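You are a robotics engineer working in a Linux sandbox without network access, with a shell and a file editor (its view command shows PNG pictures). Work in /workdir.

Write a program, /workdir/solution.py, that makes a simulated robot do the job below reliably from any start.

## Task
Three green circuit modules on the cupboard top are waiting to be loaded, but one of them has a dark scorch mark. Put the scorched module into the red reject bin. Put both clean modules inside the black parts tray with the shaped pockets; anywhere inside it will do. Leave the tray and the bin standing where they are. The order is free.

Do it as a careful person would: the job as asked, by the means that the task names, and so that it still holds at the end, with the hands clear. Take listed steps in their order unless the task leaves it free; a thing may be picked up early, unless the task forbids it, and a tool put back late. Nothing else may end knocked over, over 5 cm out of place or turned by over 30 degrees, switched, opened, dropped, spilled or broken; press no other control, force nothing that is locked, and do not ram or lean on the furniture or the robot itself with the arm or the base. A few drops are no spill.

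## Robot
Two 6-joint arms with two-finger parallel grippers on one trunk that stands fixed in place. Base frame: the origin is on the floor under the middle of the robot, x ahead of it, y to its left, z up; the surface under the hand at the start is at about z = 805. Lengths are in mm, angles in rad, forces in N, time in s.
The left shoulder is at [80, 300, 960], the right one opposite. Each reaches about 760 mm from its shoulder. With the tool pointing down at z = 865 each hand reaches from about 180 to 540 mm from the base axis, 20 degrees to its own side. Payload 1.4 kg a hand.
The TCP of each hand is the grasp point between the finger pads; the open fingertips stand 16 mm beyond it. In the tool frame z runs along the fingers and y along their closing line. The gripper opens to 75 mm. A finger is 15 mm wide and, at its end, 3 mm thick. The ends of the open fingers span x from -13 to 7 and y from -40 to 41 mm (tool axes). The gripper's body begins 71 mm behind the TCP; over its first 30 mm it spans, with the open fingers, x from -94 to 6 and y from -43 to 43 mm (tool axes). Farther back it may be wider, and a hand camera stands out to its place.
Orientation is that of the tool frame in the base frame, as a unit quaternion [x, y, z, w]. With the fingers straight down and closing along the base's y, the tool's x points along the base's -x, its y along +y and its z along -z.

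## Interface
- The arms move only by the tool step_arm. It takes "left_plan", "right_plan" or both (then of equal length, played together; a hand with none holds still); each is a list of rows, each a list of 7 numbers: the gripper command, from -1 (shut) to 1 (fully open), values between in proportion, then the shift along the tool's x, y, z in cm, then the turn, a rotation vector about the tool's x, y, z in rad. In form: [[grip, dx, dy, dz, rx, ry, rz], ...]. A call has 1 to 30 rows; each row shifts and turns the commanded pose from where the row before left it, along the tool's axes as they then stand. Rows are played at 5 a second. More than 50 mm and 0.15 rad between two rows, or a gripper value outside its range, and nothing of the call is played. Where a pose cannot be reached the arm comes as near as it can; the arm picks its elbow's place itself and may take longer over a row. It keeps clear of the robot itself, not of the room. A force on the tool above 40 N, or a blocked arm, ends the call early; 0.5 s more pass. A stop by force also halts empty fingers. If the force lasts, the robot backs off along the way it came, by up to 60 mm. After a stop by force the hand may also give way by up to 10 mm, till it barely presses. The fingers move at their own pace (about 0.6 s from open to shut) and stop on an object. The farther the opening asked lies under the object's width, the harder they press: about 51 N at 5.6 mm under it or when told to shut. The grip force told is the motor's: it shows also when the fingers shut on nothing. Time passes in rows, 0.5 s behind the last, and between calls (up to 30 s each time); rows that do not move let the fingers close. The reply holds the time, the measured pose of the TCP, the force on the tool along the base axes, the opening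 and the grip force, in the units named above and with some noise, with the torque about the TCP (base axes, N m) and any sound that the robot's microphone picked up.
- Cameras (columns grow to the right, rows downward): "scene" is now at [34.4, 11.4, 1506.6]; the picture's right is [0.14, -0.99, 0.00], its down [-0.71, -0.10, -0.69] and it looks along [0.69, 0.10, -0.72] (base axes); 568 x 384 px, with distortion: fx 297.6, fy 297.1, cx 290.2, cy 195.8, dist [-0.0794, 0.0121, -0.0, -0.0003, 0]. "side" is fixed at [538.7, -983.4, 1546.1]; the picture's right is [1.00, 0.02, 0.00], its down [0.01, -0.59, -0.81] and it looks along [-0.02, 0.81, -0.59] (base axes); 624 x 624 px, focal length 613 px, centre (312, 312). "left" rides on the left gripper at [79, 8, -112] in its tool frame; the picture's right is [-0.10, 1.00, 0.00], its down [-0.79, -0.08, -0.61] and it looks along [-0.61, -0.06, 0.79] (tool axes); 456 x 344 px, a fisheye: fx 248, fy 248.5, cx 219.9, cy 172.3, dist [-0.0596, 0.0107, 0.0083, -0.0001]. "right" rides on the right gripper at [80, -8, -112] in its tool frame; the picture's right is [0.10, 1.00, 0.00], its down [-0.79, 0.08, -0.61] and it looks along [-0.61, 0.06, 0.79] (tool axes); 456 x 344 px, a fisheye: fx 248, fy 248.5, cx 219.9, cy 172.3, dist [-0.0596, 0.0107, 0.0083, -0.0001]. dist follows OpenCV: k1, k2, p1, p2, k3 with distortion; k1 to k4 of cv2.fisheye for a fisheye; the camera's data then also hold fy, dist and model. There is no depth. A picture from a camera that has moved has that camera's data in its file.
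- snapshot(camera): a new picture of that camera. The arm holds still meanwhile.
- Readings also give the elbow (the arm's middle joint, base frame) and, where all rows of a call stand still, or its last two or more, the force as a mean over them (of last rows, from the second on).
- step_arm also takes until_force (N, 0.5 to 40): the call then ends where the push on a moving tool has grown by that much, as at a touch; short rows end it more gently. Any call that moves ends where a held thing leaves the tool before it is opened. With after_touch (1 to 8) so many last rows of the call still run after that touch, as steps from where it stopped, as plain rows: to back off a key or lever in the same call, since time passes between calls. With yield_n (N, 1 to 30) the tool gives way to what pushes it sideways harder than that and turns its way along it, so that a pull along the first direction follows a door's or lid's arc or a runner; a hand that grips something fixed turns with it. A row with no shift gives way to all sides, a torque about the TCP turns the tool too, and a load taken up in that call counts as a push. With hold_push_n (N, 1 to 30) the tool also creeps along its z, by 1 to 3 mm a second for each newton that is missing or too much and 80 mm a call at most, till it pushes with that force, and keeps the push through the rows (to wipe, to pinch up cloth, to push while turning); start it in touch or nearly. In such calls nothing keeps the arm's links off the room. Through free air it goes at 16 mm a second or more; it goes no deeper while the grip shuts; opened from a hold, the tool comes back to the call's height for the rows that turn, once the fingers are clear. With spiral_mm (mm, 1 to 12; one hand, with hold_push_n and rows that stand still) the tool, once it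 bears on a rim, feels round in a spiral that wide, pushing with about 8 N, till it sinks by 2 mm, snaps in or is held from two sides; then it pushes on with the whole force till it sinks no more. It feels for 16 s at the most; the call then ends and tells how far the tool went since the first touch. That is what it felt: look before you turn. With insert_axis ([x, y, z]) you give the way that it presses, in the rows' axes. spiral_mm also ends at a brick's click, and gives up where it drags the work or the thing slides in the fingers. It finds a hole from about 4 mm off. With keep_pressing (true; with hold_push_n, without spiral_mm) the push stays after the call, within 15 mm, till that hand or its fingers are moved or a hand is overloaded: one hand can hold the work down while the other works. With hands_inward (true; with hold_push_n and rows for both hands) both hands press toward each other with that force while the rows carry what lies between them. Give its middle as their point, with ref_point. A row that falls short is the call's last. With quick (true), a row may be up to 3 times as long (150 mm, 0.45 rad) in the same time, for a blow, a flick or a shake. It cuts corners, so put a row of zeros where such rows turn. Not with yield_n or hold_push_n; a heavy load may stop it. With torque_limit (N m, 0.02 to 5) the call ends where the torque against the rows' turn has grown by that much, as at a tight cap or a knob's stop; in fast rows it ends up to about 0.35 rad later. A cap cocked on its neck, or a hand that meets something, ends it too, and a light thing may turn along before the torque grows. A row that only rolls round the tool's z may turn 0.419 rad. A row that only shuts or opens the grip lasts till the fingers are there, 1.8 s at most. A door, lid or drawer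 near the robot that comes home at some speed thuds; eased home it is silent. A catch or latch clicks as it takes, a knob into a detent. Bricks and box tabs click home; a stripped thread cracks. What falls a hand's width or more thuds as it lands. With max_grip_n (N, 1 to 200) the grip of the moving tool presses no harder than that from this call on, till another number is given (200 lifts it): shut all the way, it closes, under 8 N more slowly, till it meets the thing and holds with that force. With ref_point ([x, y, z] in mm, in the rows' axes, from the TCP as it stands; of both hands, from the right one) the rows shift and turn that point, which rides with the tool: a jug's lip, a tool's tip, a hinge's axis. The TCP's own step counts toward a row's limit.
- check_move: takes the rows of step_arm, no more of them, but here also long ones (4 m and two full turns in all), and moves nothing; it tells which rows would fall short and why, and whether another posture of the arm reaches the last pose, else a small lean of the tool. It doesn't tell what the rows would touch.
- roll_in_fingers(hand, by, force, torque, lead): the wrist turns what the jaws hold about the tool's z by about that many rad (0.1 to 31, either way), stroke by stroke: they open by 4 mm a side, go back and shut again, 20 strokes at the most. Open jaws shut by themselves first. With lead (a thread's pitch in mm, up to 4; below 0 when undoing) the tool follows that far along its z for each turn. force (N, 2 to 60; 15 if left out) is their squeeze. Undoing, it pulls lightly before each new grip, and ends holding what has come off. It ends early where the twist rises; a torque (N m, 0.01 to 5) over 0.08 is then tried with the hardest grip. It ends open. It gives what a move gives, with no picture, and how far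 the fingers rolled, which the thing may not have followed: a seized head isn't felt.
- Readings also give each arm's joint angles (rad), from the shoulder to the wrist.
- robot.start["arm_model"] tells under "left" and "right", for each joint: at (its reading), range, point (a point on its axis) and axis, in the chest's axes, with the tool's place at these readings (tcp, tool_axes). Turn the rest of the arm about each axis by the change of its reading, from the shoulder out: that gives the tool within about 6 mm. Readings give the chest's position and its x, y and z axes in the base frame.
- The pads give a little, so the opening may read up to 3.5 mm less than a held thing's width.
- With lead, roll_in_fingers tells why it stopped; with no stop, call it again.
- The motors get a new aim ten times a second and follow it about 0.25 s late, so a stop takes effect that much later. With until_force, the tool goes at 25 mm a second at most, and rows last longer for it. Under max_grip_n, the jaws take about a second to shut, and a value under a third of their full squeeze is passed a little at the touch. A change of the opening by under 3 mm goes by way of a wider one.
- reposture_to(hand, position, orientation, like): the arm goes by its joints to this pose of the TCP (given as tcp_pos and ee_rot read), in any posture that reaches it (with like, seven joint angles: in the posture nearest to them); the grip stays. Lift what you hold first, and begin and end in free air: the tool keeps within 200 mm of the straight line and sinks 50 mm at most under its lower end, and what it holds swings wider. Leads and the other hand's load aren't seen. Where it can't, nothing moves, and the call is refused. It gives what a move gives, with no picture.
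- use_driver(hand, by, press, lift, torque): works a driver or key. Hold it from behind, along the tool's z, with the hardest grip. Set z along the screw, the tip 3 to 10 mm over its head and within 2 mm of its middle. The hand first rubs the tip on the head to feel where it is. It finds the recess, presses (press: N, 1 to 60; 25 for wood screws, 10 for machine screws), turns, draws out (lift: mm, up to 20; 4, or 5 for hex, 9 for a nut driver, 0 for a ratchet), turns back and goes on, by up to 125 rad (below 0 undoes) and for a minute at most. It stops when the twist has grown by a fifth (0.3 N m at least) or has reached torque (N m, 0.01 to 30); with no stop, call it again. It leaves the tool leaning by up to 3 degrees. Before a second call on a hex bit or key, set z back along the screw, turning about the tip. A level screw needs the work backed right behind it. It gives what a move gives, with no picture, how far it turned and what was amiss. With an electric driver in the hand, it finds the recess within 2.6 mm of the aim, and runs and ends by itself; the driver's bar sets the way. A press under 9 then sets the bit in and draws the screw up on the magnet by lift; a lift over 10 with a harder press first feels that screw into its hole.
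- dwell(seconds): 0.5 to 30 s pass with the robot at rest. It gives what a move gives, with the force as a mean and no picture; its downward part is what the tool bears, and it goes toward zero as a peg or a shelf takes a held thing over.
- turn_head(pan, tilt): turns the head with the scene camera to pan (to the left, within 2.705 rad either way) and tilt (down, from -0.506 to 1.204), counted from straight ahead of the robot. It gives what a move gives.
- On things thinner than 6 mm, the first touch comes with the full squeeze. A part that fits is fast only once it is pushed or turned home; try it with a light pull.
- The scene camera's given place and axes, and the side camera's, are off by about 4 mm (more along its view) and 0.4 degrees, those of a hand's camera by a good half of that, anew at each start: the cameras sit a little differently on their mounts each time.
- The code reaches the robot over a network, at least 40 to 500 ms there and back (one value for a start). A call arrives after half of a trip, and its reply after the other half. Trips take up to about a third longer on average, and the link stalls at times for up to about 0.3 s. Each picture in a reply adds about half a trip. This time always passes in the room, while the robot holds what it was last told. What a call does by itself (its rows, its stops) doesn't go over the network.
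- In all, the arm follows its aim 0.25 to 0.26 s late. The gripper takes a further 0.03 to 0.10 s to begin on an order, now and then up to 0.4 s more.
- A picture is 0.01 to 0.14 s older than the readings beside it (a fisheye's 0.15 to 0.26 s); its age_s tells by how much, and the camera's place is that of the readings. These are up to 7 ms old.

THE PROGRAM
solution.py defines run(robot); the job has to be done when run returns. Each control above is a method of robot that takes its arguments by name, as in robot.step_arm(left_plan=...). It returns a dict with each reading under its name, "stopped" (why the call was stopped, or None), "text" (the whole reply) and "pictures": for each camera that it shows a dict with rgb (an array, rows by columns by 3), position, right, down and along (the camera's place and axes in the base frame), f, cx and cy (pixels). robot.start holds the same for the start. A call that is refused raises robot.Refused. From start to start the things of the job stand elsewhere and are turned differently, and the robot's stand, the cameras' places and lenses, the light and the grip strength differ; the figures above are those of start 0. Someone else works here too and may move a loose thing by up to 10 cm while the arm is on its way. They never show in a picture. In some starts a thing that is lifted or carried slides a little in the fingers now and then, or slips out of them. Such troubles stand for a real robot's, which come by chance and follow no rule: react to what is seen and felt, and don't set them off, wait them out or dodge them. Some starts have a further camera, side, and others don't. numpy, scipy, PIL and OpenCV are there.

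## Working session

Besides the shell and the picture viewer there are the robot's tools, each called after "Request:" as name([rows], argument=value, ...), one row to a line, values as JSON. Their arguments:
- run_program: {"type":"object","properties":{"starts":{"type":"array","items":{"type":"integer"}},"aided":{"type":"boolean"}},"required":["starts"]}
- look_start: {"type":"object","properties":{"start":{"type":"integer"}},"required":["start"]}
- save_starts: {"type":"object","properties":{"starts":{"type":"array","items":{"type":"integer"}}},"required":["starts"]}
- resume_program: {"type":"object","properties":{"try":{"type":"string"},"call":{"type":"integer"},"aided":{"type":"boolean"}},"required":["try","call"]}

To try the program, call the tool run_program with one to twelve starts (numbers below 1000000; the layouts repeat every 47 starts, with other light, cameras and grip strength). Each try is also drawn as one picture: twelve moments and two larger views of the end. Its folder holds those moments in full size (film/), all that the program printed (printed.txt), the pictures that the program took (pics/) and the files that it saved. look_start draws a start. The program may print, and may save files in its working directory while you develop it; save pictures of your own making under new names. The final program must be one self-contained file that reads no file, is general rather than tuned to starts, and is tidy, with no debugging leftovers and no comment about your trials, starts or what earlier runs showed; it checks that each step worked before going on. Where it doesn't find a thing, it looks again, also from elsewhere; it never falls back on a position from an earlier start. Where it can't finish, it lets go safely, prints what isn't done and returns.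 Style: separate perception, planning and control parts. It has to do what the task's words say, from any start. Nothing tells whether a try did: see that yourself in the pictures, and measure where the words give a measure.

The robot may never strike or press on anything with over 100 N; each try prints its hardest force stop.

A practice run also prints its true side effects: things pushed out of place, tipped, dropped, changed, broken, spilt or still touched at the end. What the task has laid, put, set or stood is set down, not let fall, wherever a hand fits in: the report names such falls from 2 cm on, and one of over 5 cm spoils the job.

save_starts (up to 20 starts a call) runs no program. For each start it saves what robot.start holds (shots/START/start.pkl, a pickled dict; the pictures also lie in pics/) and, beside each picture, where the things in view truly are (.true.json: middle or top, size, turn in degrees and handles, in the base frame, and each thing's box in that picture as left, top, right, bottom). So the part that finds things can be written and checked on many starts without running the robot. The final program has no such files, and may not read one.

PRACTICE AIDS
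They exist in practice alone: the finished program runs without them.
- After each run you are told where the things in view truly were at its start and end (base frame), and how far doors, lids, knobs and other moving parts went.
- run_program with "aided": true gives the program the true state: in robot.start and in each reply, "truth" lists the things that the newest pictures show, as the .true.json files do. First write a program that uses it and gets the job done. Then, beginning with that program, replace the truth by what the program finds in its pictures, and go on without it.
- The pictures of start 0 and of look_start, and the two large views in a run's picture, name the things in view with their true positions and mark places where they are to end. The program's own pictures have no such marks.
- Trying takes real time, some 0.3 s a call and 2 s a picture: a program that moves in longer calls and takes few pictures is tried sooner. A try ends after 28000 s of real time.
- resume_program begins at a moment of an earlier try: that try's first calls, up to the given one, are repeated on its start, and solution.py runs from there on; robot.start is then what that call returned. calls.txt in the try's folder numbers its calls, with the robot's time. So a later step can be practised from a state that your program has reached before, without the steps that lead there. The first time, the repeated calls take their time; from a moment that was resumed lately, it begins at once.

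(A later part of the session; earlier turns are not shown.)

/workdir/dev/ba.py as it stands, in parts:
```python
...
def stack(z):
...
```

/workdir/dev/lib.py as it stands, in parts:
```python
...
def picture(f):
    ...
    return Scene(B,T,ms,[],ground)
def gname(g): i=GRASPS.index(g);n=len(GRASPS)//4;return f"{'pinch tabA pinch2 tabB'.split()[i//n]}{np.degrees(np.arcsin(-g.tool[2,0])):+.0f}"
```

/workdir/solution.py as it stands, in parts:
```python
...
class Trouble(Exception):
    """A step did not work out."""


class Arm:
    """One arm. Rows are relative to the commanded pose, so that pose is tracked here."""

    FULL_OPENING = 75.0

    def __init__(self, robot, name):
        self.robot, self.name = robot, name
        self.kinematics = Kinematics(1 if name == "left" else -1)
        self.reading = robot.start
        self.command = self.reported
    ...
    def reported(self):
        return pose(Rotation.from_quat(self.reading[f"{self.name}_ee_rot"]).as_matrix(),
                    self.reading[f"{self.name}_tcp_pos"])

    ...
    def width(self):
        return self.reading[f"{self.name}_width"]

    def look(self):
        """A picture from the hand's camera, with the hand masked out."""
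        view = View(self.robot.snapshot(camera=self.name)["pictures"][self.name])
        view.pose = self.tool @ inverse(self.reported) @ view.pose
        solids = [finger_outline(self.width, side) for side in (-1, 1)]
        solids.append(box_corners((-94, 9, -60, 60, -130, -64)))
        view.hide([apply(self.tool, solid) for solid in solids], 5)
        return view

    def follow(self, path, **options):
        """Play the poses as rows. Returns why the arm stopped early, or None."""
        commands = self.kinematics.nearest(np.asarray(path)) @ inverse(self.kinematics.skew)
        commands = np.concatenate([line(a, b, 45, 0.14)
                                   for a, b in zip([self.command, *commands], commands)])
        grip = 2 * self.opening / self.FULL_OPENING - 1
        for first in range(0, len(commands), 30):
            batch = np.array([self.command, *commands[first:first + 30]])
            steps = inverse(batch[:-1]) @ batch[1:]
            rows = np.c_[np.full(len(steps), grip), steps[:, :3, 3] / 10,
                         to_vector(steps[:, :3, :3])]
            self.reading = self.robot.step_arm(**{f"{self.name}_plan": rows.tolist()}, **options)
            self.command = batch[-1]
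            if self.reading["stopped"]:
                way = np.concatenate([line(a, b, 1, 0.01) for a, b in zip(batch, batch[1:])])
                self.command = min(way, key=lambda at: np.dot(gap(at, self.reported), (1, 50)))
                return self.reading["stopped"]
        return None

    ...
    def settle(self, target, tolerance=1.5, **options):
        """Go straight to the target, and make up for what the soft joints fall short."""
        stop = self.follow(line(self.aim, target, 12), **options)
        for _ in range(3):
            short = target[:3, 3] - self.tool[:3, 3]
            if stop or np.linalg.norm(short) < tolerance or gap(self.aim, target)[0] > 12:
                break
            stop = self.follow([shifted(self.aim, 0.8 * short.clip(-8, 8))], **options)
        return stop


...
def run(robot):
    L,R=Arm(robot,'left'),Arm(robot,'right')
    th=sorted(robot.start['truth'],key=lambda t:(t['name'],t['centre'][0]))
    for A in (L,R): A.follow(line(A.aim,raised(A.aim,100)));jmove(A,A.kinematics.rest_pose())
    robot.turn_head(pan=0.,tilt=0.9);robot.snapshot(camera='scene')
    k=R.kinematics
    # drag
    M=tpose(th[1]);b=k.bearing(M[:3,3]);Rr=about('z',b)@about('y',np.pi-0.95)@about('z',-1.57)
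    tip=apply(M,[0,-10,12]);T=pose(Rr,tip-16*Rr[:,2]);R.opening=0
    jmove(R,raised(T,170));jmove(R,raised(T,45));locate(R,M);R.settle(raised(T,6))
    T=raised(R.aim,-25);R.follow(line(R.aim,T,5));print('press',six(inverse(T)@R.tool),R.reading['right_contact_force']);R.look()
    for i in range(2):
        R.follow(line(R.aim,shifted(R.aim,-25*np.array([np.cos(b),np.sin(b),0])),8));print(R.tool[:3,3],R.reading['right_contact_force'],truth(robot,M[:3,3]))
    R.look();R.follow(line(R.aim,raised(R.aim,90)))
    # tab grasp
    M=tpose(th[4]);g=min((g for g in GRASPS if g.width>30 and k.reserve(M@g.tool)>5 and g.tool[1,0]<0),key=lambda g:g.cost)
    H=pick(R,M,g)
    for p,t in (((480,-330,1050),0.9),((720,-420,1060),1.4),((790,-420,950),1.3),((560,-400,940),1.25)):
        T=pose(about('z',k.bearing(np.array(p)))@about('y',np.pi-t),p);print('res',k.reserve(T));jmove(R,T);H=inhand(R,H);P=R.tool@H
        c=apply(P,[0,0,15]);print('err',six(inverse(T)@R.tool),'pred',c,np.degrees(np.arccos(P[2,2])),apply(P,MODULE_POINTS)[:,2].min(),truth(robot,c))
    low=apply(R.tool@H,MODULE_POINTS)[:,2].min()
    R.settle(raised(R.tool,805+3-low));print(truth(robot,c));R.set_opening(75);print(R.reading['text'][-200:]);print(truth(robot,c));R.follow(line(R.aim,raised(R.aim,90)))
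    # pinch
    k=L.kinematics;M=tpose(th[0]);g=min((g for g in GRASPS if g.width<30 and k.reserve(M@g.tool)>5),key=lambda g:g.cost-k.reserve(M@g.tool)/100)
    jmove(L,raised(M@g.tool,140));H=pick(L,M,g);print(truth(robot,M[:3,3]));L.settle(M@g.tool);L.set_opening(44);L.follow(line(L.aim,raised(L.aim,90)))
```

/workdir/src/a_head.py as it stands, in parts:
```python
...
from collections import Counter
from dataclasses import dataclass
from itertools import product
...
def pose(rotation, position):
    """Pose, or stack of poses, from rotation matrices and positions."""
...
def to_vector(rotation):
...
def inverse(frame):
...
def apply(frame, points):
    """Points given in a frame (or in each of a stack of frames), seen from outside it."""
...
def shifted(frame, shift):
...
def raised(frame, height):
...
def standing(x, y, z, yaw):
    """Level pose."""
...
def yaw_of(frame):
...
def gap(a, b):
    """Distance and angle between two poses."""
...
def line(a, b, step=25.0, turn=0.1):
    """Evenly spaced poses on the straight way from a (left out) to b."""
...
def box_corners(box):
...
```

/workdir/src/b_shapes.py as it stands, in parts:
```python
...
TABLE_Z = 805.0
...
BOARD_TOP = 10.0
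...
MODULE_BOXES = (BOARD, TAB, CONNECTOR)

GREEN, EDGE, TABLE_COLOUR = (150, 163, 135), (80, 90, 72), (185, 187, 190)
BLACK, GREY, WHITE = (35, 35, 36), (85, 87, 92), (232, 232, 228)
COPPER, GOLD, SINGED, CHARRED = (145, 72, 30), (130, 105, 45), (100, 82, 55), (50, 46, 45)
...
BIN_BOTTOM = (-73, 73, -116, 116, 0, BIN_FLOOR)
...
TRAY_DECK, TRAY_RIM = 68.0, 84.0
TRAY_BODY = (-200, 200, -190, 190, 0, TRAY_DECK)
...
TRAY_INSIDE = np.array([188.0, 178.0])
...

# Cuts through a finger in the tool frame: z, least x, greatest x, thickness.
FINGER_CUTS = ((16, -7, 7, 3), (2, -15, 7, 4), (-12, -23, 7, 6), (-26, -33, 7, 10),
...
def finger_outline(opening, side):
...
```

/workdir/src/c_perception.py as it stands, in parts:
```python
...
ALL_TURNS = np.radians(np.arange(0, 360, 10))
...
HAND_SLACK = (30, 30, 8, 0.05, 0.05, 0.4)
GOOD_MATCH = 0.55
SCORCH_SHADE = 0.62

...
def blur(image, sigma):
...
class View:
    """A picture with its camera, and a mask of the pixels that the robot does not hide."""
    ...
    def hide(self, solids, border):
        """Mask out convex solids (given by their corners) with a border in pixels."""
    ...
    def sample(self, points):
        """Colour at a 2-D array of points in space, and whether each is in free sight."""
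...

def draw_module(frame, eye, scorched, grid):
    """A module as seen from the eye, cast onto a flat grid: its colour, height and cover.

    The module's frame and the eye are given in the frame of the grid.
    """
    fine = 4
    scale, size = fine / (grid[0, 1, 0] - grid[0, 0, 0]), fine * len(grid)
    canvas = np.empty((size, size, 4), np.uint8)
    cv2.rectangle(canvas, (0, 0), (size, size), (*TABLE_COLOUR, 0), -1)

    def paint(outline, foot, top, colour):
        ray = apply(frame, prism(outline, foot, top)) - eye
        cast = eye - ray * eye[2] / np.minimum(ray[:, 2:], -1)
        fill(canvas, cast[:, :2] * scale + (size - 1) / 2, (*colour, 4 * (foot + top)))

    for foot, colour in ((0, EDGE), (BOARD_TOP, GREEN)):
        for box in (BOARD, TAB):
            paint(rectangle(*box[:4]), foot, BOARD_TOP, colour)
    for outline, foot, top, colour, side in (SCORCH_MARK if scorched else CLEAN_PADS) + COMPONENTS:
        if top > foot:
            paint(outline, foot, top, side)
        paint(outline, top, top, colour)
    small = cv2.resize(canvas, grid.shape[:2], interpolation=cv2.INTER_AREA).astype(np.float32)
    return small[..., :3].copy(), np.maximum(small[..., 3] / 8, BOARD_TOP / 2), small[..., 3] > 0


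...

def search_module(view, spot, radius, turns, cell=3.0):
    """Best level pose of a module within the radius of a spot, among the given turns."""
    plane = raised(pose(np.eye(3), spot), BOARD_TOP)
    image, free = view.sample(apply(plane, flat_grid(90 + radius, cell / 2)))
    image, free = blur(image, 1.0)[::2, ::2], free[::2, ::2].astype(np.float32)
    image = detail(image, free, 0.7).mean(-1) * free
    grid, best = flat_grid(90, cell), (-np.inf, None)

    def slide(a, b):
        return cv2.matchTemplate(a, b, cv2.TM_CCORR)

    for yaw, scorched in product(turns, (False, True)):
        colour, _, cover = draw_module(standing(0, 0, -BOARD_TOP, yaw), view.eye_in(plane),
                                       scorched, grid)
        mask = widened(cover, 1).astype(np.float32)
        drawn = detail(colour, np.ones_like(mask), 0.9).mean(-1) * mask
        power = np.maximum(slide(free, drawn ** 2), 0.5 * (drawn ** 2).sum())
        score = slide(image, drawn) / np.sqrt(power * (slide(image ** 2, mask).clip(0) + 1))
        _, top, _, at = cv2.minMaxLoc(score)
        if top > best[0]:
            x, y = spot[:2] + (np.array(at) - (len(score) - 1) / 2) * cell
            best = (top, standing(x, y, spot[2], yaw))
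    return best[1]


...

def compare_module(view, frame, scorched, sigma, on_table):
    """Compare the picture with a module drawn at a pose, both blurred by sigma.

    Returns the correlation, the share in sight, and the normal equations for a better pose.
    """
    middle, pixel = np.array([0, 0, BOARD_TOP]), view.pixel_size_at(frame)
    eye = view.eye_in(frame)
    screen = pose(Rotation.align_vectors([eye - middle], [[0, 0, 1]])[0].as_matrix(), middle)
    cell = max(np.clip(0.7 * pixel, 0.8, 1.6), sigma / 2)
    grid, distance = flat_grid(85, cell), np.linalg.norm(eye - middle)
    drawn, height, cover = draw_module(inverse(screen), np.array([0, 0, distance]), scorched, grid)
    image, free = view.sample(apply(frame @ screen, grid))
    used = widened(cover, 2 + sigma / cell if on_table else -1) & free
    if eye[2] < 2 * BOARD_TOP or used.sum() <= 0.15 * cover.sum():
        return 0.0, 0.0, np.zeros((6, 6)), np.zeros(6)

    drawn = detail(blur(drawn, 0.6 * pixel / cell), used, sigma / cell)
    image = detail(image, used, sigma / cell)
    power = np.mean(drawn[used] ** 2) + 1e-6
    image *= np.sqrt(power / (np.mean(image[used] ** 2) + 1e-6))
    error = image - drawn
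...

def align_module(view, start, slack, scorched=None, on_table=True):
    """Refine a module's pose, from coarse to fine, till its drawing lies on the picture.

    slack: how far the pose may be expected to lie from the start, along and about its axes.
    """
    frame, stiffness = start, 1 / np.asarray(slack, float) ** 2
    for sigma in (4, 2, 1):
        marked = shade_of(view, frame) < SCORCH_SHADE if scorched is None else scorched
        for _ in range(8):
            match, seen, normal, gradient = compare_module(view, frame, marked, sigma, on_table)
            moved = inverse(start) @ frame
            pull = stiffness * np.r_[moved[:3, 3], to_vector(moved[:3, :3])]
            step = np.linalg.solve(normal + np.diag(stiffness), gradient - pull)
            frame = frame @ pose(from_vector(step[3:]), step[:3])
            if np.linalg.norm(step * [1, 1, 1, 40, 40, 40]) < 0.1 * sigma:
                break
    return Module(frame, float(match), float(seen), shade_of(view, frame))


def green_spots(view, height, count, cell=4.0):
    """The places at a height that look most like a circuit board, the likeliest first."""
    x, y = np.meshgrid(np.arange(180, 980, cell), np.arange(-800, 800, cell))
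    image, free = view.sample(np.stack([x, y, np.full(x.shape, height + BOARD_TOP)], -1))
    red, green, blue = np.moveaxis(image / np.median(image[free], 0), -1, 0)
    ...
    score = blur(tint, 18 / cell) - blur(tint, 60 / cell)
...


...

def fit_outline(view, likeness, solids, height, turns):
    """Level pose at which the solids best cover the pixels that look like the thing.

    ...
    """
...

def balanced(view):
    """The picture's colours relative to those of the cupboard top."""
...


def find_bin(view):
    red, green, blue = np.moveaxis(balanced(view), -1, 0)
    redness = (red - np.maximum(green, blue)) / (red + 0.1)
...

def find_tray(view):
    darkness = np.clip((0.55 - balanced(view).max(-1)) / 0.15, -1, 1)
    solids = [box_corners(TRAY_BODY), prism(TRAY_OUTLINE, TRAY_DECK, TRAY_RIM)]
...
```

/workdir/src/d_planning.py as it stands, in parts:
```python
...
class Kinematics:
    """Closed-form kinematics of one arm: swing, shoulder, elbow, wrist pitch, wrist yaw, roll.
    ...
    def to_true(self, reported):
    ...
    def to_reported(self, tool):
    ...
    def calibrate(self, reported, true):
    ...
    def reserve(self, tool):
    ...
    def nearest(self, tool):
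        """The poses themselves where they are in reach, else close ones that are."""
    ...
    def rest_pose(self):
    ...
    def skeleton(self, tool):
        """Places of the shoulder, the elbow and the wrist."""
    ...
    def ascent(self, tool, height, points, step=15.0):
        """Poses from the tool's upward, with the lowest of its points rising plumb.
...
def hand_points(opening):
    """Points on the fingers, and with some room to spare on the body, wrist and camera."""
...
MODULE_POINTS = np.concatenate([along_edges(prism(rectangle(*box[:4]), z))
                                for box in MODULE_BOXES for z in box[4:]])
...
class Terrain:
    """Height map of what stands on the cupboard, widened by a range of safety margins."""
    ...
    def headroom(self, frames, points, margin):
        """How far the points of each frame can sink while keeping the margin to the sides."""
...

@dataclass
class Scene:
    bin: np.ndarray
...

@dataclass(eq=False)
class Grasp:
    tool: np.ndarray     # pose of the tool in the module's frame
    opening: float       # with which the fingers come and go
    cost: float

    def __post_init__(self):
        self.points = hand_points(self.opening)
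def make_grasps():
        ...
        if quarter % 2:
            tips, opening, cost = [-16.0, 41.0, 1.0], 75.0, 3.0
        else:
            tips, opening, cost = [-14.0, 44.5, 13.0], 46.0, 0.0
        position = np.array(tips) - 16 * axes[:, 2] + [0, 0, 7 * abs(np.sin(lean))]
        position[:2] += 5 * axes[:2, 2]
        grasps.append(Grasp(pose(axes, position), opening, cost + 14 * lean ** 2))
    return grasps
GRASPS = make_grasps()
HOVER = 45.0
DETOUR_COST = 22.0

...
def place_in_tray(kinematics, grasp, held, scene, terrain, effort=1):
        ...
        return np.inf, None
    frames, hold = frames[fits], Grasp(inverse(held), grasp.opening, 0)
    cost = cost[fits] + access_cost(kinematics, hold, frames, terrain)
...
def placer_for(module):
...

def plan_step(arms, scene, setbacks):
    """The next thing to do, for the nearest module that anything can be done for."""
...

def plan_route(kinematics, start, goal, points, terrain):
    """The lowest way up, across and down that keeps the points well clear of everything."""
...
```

View /workdir/start0/pics/000_scene.png

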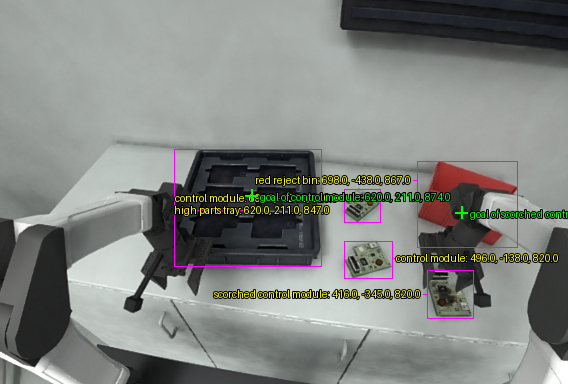

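View /workdir/start0/pics/000_side.png

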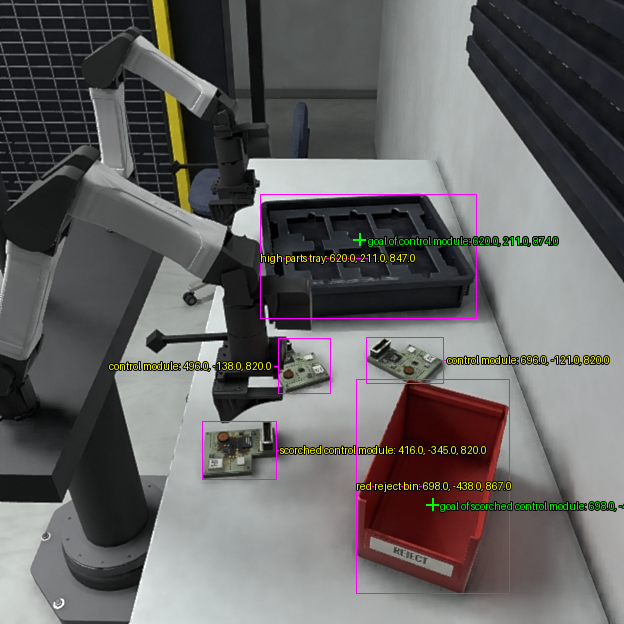

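```bash
cd /workdir && python3 - <<'EOF'
import re
p='src/c_perception.py';s=open(p).read()
s=s.replace('''GOOD_MATCH = 0.55
''','''GRIP_SLACK = (10, 10, 10, 0.2, 0.2, 0.2)
SURE_MATCH, FAIR_MATCH = 0.68, 0.48
''')
s=s.replace('''@dataclass
class Module:''','''@dataclass(eq=False)
class Module:''')
s=s.replace('def draw_module(frame, eye, scorched, grid):','def draw_module(frame, eye, scorched, grid, backdrop):')
s=s.replace('(*TABLE_COLOUR, 0), -1)','(*backdrop, 0), -1)')
s=s.replace('def search_module(view, spot, radius, turns, cell=3.0):','def search_module(view, spot, radius, turns, backdrop=TABLE_COLOUR, cell=3.0):')
s=s.replace('''                                       scorched, grid)
        mask''','''                                       scorched, grid, backdrop)
        mask''')
s=s.replace('def compare_module(view, frame, scorched, sigma, on_table):','def compare_module(view, frame, scorched, sigma, backdrop):')
s=s.replace('''    drawn, height, cover = draw_module(inverse(screen), np.array([0, 0, distance]), scorched, grid)
''','''    drawn, height, cover = draw_module(inverse(screen), np.array([0, 0, distance]), scorched,
                                       grid, backdrop or GREEN)
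''')
s=s.replace('2 + sigma / cell if on_table else -1','2 + sigma / cell if backdrop else -1')
s=s.replace('def align_module(view, start, slack, scorched=None, on_table=True):','def align_module(view, start, slack, scorched=None, backdrop=TABLE_COLOUR):')
s=s.replace('''along and about its axes.
    """''','''along and about its axes.
    backdrop: the colour round the module, or None where that is unknown.
    """''')
s=s.replace('marked, sigma, on_table)','marked, sigma, backdrop)')
a=s.index('def green_spots');b=s.index('def fit_outline')
s=s[:a]+'''def within(frame, half_size, points):
    """Whether the points lie over a rectangle round the frame's origin."""
    return (np.abs(apply(inverse(frame), points)[..., :2]) < half_size).all(-1)


def green_spots(view, height, count, region, cell=4.0):
    """The places of a region that look most like a circuit board, the likeliest first."""
    x, y = np.meshgrid(np.arange(180, 980, cell), np.arange(-800, 800, cell))
    points = np.stack([x, y, np.full(x.shape, height + BOARD_TOP)], -1)
    image, free = view.sample(points)
    red, green, blue = np.moveaxis(image / table_colour(view), -1, 0)
    tint = ((green - blue - np.maximum(red - green, 0) / 2).clip(0) * free).astype(np.float32)
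    score = (blur(tint, 18 / cell) - blur(tint, 60 / cell)) * region(points)
    spots = []
    for _ in range(count):
        at = np.unravel_index(score.argmax(), score.shape)
        if score[at] < 0.012:
            break
        spots.append(np.array([x[at], y[at], height]))
        score[np.hypot(x - x[at], y - y[at]) < 70] = 0
    return spots


def distinct(modules):
    """The modules, less those that lie in the place of a better matched one."""
    core, kept = 0.6 * box_corners((-43, 43, -56, 18, 0, 0)), []
    for module in sorted(modules, key=lambda module: -module.match):
        if not any(within(other.pose @ standing(0, -19, 0, 0), (43, 37),
                          apply(module.pose, core)).any() or gap(module.pose, other.pose)[0] < 65
                   for other in kept):
            kept.append(module)
    return kept


def find_on_table(view, tray):
    """The modules that lie face up on the cupboard top."""
    spots = green_spots(view, TABLE_Z, 6, lambda points: ~within(tray, TRAY_INSIDE, points))
    found = [align_module(view, search_module(view, spot, 42, ALL_TURNS), LEVEL_SLACK)
             for spot in spots]
    return distinct(module for module in found if module.match > SURE_MATCH and module.seen > 0.6)


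def find_in_tray(view, tray):
    """The modules that lie face up in the tray."""
    spots = green_spots(view, TABLE_Z + TRAY_DECK, 4,
                        lambda points: within(tray, TRAY_INSIDE, points))
    found = [align_module(view, search_module(view, spot, 42, ALL_TURNS, TRAY_COLOUR),
                          LEVEL_SLACK, backdrop=TRAY_COLOUR) for spot in spots]
    return distinct(module for module in found if module.match > SURE_MATCH and module.seen > 0.6)


'''+s[b:]
a=s.index('def balanced');b=s.index('def find_bin')
s=s[:a]+s[b:]
s=s.replace('def green_spots','''def table_colour(view):
    """The colour that the cupboard top has in the picture."""
    x, y = np.meshgrid(np.arange(400, 750, 10.0), np.arange(-450, 450, 10.0))
    colour, free = view.sample(np.stack([x, y, np.full(x.shape, TABLE_Z)], -1))
    return np.maximum(np.percentile(colour[free] if free.any() else view.rgb[0], 75, axis=0), 1)


def green_spots''')
s=s.replace('np.moveaxis(balanced(view), -1, 0)','np.moveaxis(view.rgb / table_colour(view), -1, 0)')
s=s.replace('balanced(view).max(-1)','(view.rgb / table_colour(view)).max(-1)')
open(p,'w').write(s)
p='src/b_shapes.py';s=open(p).read()
s=s.replace('''GREEN, EDGE, TABLE_COLOUR = (150, 163, 135), (80, 90, 72), (185, 187, 190)
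''','''TABLE_COLOUR, TRAY_COLOUR = (185, 187, 190), (48, 50, 56)
GREEN, EDGE = (150, 163, 135), (80, 90, 72)
''')
open(p,'w').write(s)
EOF
cat > src/e_control.py <<'EOF'
# ======================================================================================
# Control
# ======================================================================================


class Trouble(Exception):
    """A step did not work out."""


class Arm:
    """One arm. Rows are relative to the commanded pose, so that pose is tracked here."""

    FULL_OPENING = 75.0

    def __init__(self, robot, name):
        self.robot, self.name = robot, name
        self.kinematics = Kinematics(1 if name == "left" else -1)
        self.reading = robot.start
        self.command = self.reported
        self.opening = self.FULL_OPENING
        self.held = None      # pose of the held module in the tool frame

    @property
    def reported(self):
        return pose(Rotation.from_quat(self.reading[f"{self.name}_ee_rot"]).as_matrix(),
                    self.reading[f"{self.name}_tcp_pos"])

    @property
    def tool(self):
        return self.kinematics.to_true(self.reported)

    @property
    def aim(self):
        return self.kinematics.to_true(self.command)

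    @property
    def width(self):
        return self.reading[f"{self.name}_width"]

    @property
    def points(self):
        """Points on the hand and on what it holds, in the tool frame."""
        load = [] if self.held is None else [apply(self.held, MODULE_POINTS)]
        return np.concatenate([hand_points(self.opening), *load])

    def hand_solids(self):
        solids = [finger_outline(self.width, side) for side in (-1, 1)] + [box_corners(PALM)]
        return [apply(self.tool, solid) for solid in solids]

    def load_solids(self):
        if self.held is None:
            return []
        return [apply(self.tool @ self.held, box_corners(box)) for box in MODULE_BOXES]

    def solids(self):
        """Convex solids round the whole arm and its load."""
        cube = box_corners((-1, 1) * 3)
        palm, stalk, camera = apply(self.tool, [(-44, 0, -115), (0, 0, -112), (88, 0, -124)])
        shoulder, elbow, wrist = self.kinematics.skeleton(self.tool)
        links = ((shoulder, elbow, 45), (elbow, wrist, 42), (wrist, palm, 38), (stalk, camera, 20))
        return ([np.r_[a + size * cube, b + size * cube] for a, b, size in links]
                + self.hand_solids() + self.load_solids())

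    def look(self):
        """A picture from the hand's camera, with the hand masked out."""
        view = View(self.robot.snapshot(camera=self.name)["pictures"][self.name])
        view.pose = self.tool @ inverse(self.reported) @ view.pose
        view.hide(self.hand_solids(), 5)
        return view

    def follow(self, path):
        """Play the poses as rows; it is trouble if the arm stops on the way."""
        commands = self.kinematics.to_reported(self.kinematics.nearest(np.asarray(path)))
        commands = np.concatenate([line(a, b, 45, 0.14)
                                   for a, b in zip([self.command, *commands], commands)])
        grip = 2 * self.opening / self.FULL_OPENING - 1
        for first in range(0, len(commands), 30):
            batch = np.array([self.command, *commands[first:first + 30]])
            steps = inverse(batch[:-1]) @ batch[1:]
            rows = np.c_[np.full(len(steps), grip), steps[:, :3, 3] / 10,
                         to_vector(steps[:, :3, :3])]
            self.reading = self.robot.step_arm(**{f"{self.name}_plan": rows.tolist()})
            self.command = batch[-1]
            if self.reading["stopped"]:
                way = np.concatenate([line(a, b, 1, 0.01) for a, b in zip(batch, batch[1:])])
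                self.command = min(way, key=lambda at: np.dot(gap(at, self.reported), (1, 50)))
                raise Trouble(f"the {self.name} arm stopped: {self.reading['stopped']}")

    def set_opening(self, opening):
        self.opening = opening
        self.follow([self.aim] * 2)

    def travel(self, goal, terrain):
        self.follow(plan_route(self.kinematics, self.aim, goal, self.points, terrain))

    def above(self, tool, height):
        return self.kinematics.ascent(tool, height, self.points)[-1]

    def lift(self, height):
        self.follow(self.kinematics.ascent(self.aim, height, self.points)[1:])

    def settle(self, target, tolerance=1.5):
        """Go straight to the target, and make up for what the soft joints fall short."""
        self.follow(line(self.aim, target, 12))
        for _ in range(3):
            short = target[:3, 3] - self.tool[:3, 3]
            if np.linalg.norm(short) < tolerance or gap(self.aim, target)[0] > 14:
                break
            self.follow([shifted(self.aim, 0.8 * short.clip(-8, 8))])

    def lower(self, target, height):
        """Come down on the target from that height, and go on till something bears the hand.

        Returns how far over the target the hand has ended.
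        """
        path = self.kinematics.ascent(raised(target, 10), height - 10, self.points, 10)[::-1]
        self.settle(path[0], 3)
        lead = self.aim[:3, 3] - self.tool[:3, 3]
        for first in range(1, len(path), 3):
            self.follow(shifted(path[first:first + 3], lead))
            if self.tool[2, 3] - self.aim[2, 3] + lead[2] > 18:
                return self.tool[2, 3] - target[2, 3]
            lead[:2] = (lead[:2] + self.aim[:2, 3] - self.tool[:2, 3]) / 2
        for _ in range(8):
            before = self.tool[2, 3]
            self.follow(line(self.aim, raised(self.aim, -6), 3))
            if before - self.tool[2, 3] < 2.5:
                break
        return self.tool[2, 3] - target[2, 3]

    def park(self, terrain):
        """Go to the rest pose, clear of the cupboard and of the head's view."""
        rest = self.kinematics.rest_pose()
        if gap(self.aim, rest)[0] < 1:
            return
        self.travel(rest, terrain)
        self.command = self.kinematics.to_reported(rest)
        with suppress(self.robot.Refused):
            self.reading = self.robot.reposture_to(
                hand=self.name, position=self.command[:3, 3].tolist(),
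                orientation=Rotation.from_matrix(self.command[:3, :3]).as_quat().tolist(),
                like=list(self.reading[f"{self.name}_joint angles"]))


def sight(arm, module, radius):
    """Find a module with the hand's camera, and learn from it where the hand truly is."""
    view = arm.look()
    turns = yaw_of(module.pose) + np.radians([-12, -6, 0, 6, 12])
    start = search_module(view, module.pose[:3, 3], radius + 12, turns)
    seen = align_module(view, start, HAND_SLACK, module.scorched)
    distance, angle = gap(module.pose, seen.pose)
    if seen.match < FAIR_MATCH or distance > radius or angle > 0.2:
        raise Trouble("the module is not where it was seen")
    arm.kinematics.calibrate(arm.reported, module.pose @ inverse(seen.pose) @ arm.tool)


def check_hold(arm, module):
    """See how the module sits in the fingers. Returns how far it has slid."""
    seen = align_module(arm.look(), arm.tool @ arm.held, GRIP_SLACK, module.scorched, None)
    if arm.width < 5 or seen.match < 0.35:
        raise Trouble("the module is not in the fingers as it should be")
    before, arm.held = arm.held, inverse(arm.tool) @ seen.pose
    return np.abs(apply(before, MODULE_POINTS) - apply(arm.held, MODULE_POINTS)).max()


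def pick(arm, module, grasp, scene):
    target = module.pose @ grasp.tool
    arm.opening = grasp.opening
    arm.travel(arm.above(target, 60), scene.terrain())
    sight(arm, module, 26)
    if arm.kinematics.reserve(target) < 0:
        raise Trouble("the module is out of reach for this grasp")
    arm.settle(arm.above(target, 28), 3)
    sight(arm, module, 8)
    arm.settle(target)
    if gap(arm.tool, target)[0] > 6:
        raise Trouble("the fingers did not get round the module")
    arm.set_opening(0)
    if abs(arm.width - grasp.width) > 5:
        raise Trouble("the fingers did not shut on the module as planned")
    arm.held = inverse(grasp.tool)
    arm.lift(25)
    check_hold(arm, module)


def release(arm, opening, height):
    arm.set_opening(opening)
    arm.held = None
    arm.lift(height)


def slide(arm, step, scene):
    target = step.module.pose @ step.tool
    arm.opening = 0
    arm.travel(arm.above(target, 50), scene.terrain())
    sight(arm, step.module, 26)
    arm.settle(arm.above(target, 6), 3)
    arm.follow(line(arm.aim, raised(arm.aim, -25), 5))
    pull = step.shift * (1 + 20 / np.linalg.norm(step.shift))
    arm.follow(line(arm.aim, shifted(arm.aim, pull), 8))
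    arm.lift(70)


EOF
cat > src/f_job.py <<'EOF'
# ======================================================================================
# The job
# ======================================================================================


class Job:
    GAZES = ((0.0, 0.9), (-0.35, 0.85), (0.35, 0.85), (0.0, 1.1))
    MOST_STEPS = 20

    def __init__(self, robot):
        self.robot = robot
        self.arms = {name: Arm(robot, name) for name in ("left", "right")}
        self.scene = None
        self.setbacks = Counter()
        self.rejected = False

    def look(self):
        view = View(self.robot.snapshot(camera="scene")["pictures"]["scene"])
        view.hide([solid for arm in self.arms.values() for solid in arm.solids()], 2)
        return view

    def survey(self):
        for pan, tilt in self.GAZES:
            self.robot.turn_head(pan=pan, tilt=tilt)
            view = self.look()
            (bin_pose, _), (tray, _) = find_bin(view), find_tray(view)
            waiting, loaded = find_on_table(view, tray), find_in_tray(view, tray)
            if len(waiting) + len(loaded) + self.rejected >= 3:
                break
        ground = [apply(module.pose, MODULE_POINTS) for module in waiting]
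        ground += [apply(bin_pose, box_corners(BIN_BOTTOM)), apply(tray, 0.8 * box_corners(TRAY_BODY))]
        ground += [self.scene.ground] if self.scene else []
        self.scene = Scene(bin_pose, tray, waiting, loaded, np.concatenate(ground))

    def transfer(self, step):
        arm, module, scene = self.arms[step.hand], step.module, self.scene
        pick(arm, module, step.grasp, scene)
        terrain = scene.terrain(without=module)
        for _ in range(3):
            if step.stage is None:
                cost, target = placer_for(module)(arm.kinematics, step.grasp, arm.held, scene, terrain, 3)
                if not np.isfinite(cost):
                    raise Trouble("no place")
            else:
                target = step.stage @ inverse(arm.held)
            height = entry_height(arm.kinematics, target, arm.points, terrain)
            arm.travel(arm.above(target, height), terrain)
            self.look()
            if check_hold(arm, module) < 6:
                break
        over = arm.lower(target, height)
        release(arm, step.grasp.opening, height + 20)
        if step.stage is None and module.scorched:
            self.rejected = True

    def work(self):
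        for arm in self.arms.values():
            arm.lift(max(1000 - arm.tool[2, 3], 10))
            arm.park(Terrain([]))
        for _ in range(self.MOST_STEPS):
            self.survey()
            if not self.scene.waiting:
                break
            step = plan_step({name: arm.kinematics for name, arm in self.arms.items()},
                             self.scene, self.setbacks)
            if step is None:
                break
            arm = self.arms[step.hand]
            try:
                if isinstance(step, Slide):
                    slide(arm, step, self.scene)
                else:
                    self.transfer(step)
            except Trouble as trouble:
                print(trouble)
                if isinstance(step, Transfer):
                    self.setbacks[step.hand, step.grasp] += 1
                    release(arm, step.grasp.opening, 40)
            arm.park(self.scene.terrain())


def run(robot):
    Job(robot).work()
EOF
python3 - <<'EOF'
p='/workdir/src/d_planning.py';s=open(p).read()
s=s.replace('''    opening: float       # with which the fingers come and go
    cost: float
''','''    opening: float       # with which the fingers come and go
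    width: float         # of what they hold
    cost: float
''')
s=s.replace('tips, opening, cost = [-16.0, 41.0, 1.0], 75.0, 3.0','tips, opening, width, cost = [-16.0, 41.0, 1.0], 75.0, 53.5, 3.0')
s=s.replace('tips, opening, cost = [-14.0, 44.5, 13.0], 46.0, 0.0','tips, opening, width, cost = [-14.0, 44.5, 13.0], 46.0, 15.5, 0.0')
s=s.replace('opening, cost + 14','opening, width, cost + 14')
s=s.replace('Grasp(inverse(held), grasp.opening, 0)','replace(grasp, tool=inverse(held))')
s=s.replace('HOVER = 45.0\n','')
s=s.replace('def plan_route(','''def entry_height(kinematics, tool, points, terrain):
    """From how high the points must come down to a tool pose, past the walls round it."""
    for height in range(35, 200, 10):
        if terrain.headroom(kinematics.ascent(tool, height, points)[-1], points, 30) > 24:
            break
    return height


def plan_route(''')
open(p,'w').write(s)
p='/workdir/src/a_head.py';s=open(p).read()
s=s.replace('from dataclasses import dataclass','from contextlib import suppress\nfrom dataclasses import dataclass, replace')
open(p,'w').write(s)
p='/workdir/src/b_shapes.py';s=open(p).read()
s=s.replace('# Cuts through a finger','PALM = (-94, 9, -60, 60, -130, -64)\n# Cuts through a finger')
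open(p,'w').write(s)
EOF
cat > dev/tail.py <<'EOF'


# ---- DEV HOOKS ----
np.set_printoptions(precision=1,suppress=True,linewidth=200)
_log=open('log.txt','w');_R=[None];_n=[0]
def L(*a): print(f'[{_n[0]}]',*a,file=_log,flush=True)
def six(T): return np.r_[T[:3,3],np.degrees(to_vector(T[:3,:3]))]
def xyy(T): return np.r_[T[:3,3],np.degrees(yaw_of(T))]
def gname(g):
    if g not in GRASPS: return 'other'
    i=GRASPS.index(g);n=len(GRASPS)//4;return f"{'pinch tabA pinch2 tabB'.split()[i//n]}{np.degrees(np.arcsin(-g.tool[2,0])):+.0f}"
def _truth(near,name='module'):
    if 'truth' not in _R[0].start: return None
    th=[]
    for c in ('scene',)+(('side',) if 'side' in _R[0].start['pictures'] else ()): th+=_R[0].snapshot(camera=c)['truth']
    th=[t for t in th if name in t['name']]
    if not th: return None
    t=min(th,key=lambda t:np.linalg.norm(np.array(t['centre'])-near));return t['centre'],t['yaw'],t['tilt'],t['foot_top_z']
def hook(owner,name,after):
    f=owner[name] if isinstance(owner,dict) else getattr(owner,name)
    def g(*a,**k):
        try: r=f(*a,**k)
        except Trouble as e: L('TROUBLE in',name,e);raise
        after(r,*a,**k);return r
    if isinstance(owner,dict): owner[name]=g
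    else: setattr(owner,name,g)
G=globals()
def _al(r,view,start,slack,*a,**k):
    if view.fisheye: L('  align',f'm{r.match:.2f} s{r.seen:.2f}',six(inverse(start)@r.pose))
hook(G,'align_module',_al)
hook(G,'sight',lambda r,arm,*a:L('sight shift',arm.kinematics.shift,'skew',six(arm.kinematics.skew)[3:]))
hook(G,'check_hold',lambda r,arm,*a:L('hold slid',r,'w',arm.width))
hook(Arm,'settle',lambda r,arm,t,*a:L('  settle err',arm.tool[:3,3]-t[:3,3],'ang %.1f'%np.degrees(gap(arm.tool,t)[1]),'lead',arm.aim[:3,3]-t[:3,3],'res %.0f'%arm.kinematics.reserve(arm.aim)))
def _fo(r,arm,path):
    if 'reach' in arm.reading['text']: L('REACH',arm.reading['text'][-300:])
    L('    move',len(path),arm.tool[:3,3],'lag',arm.tool[:3,3]-arm.aim[:3,3],'F',arm.reading[arm.name+'_contact_force'],'w',arm.width)
hook(Arm,'follow',_fo)
def _lo(r,arm,t,*a):
    P=arm.tool@arm.held;c=apply(P,[0,0,15])
    L('lower over',r,'pred',c,'yaw %.0f tilt %.0f low %.0f'%(np.degrees(yaw_of(P)),np.degrees(np.arccos(P[2,2])),apply(P,MODULE_POINTS)[:,2].min()),'true',_truth(c))
hook(Arm,'lower',_lo)
def _ps(st,*a):
    if st is None: L('PLAN none');return
    L('PLAN',type(st).__name__,st.hand,'S' if st.module.scorched else 'c',xyy(st.module.pose),'$%.0f'%st.cost,*((gname(st.grasp),None if st.stage is None else xyy(st.stage)) if isinstance(st,Transfer) else (st.shift,)))
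hook(G,'plan_step',_ps)
def _sv(r,job):
    s=job.scene;L('SURVEY bin',xyy(s.bin),'tray',xyy(s.tray))
    for k,ms in (('wait',s.waiting),('load',s.loaded)):
        for m in ms:L('  ',k,xyy(m.pose),f'm{m.match:.2f} s{m.seen:.2f} sh{m.shade:.2f}')
hook(Job,'survey',_sv)
class _Count:
    def __init__(s,r): s._r=r
    def __getattr__(s,n):
        f=getattr(s._r,n)
        if n in('start','Refused'): return f
        def g(**k):
            _n[0]+=1
            try: r=f(**k)
            except s._r.Refused as e: L('REFUSED',n,e);raise
            for l in r.get('text','').split('\n'):
                if 'sound' in l or 'heard' in l: L('SOUND',l)
            return r
        return g
_run=run
def run(robot):
    _R[0]=_Count(robot);_run(_R[0])
EOF
cat > build.sh <<'EOF'
#!/bin/sh
cd /workdir
if [ "$1" = dev ]; then cat src/*.py dev/tail.py > solution.py; else cat src/*.py > solution.py; fi
python3 -c "import ast;ast.parse(open('solution.py').read())"
EOF
chmod +x build.sh; ./build.sh dev; tail -c 200 src/c_perception.py | cat -A | tail -4; tail -c 100 src/d_planning.py | cat -A | tail -4
```

```text
    solids = [box_corners(TRAY_BODY), prism(TRAY_OUTLINE, TRAY_DECK, TRAY_RIM)]$
    return fit_outline(view, darkness, solids, TRAY_DECK, np.radians(np.arange(0, 180, 30)))$
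$
$
            break$
    return best[1]$
$
$
```

Request:
run_program(starts=[0], aided=true)

```text
start 0: the program ran to its end; ended at 329 s after 187 calls; force stops 0; side effects: scorched control module was let fall 4 cm into its place; picture: runs/007_start0/film.png
truly, at the start (base frame, mm): scorched control module middle [416.0, -345.0, 820.0], turned -84.0 degrees; red reject bin middle [698.0, -438.0, 867.0], turned -21.0 degrees; control module middle [496.0, -138.0, 820.0], turned 25.0 degrees; high parts tray middle [620.0, 211.0, 847.0], turned -173.0 degrees; control module middle [696.0, -121.0, 820.0], turned 50.0 degrees
truly, at the end (base frame, mm): scorched control module middle [698.0, -469.0, 824.0], turned -106.0 degrees; red reject bin middle [698.0, -438.0, 867.0], turned -21.0 degrees; control module middle [542.0, 204.0, 886.0], turned 144.0 degrees; high parts tray middle [620.0, 211.0, 847.0], turned -173.0 degrees; control module middle [660.0, 295.0, 886.0], turned 41.0 degrees
the left arm stopped: stopped in row 8 (left hand): the held thing left the tool; the commanded pose is now the measured one
```

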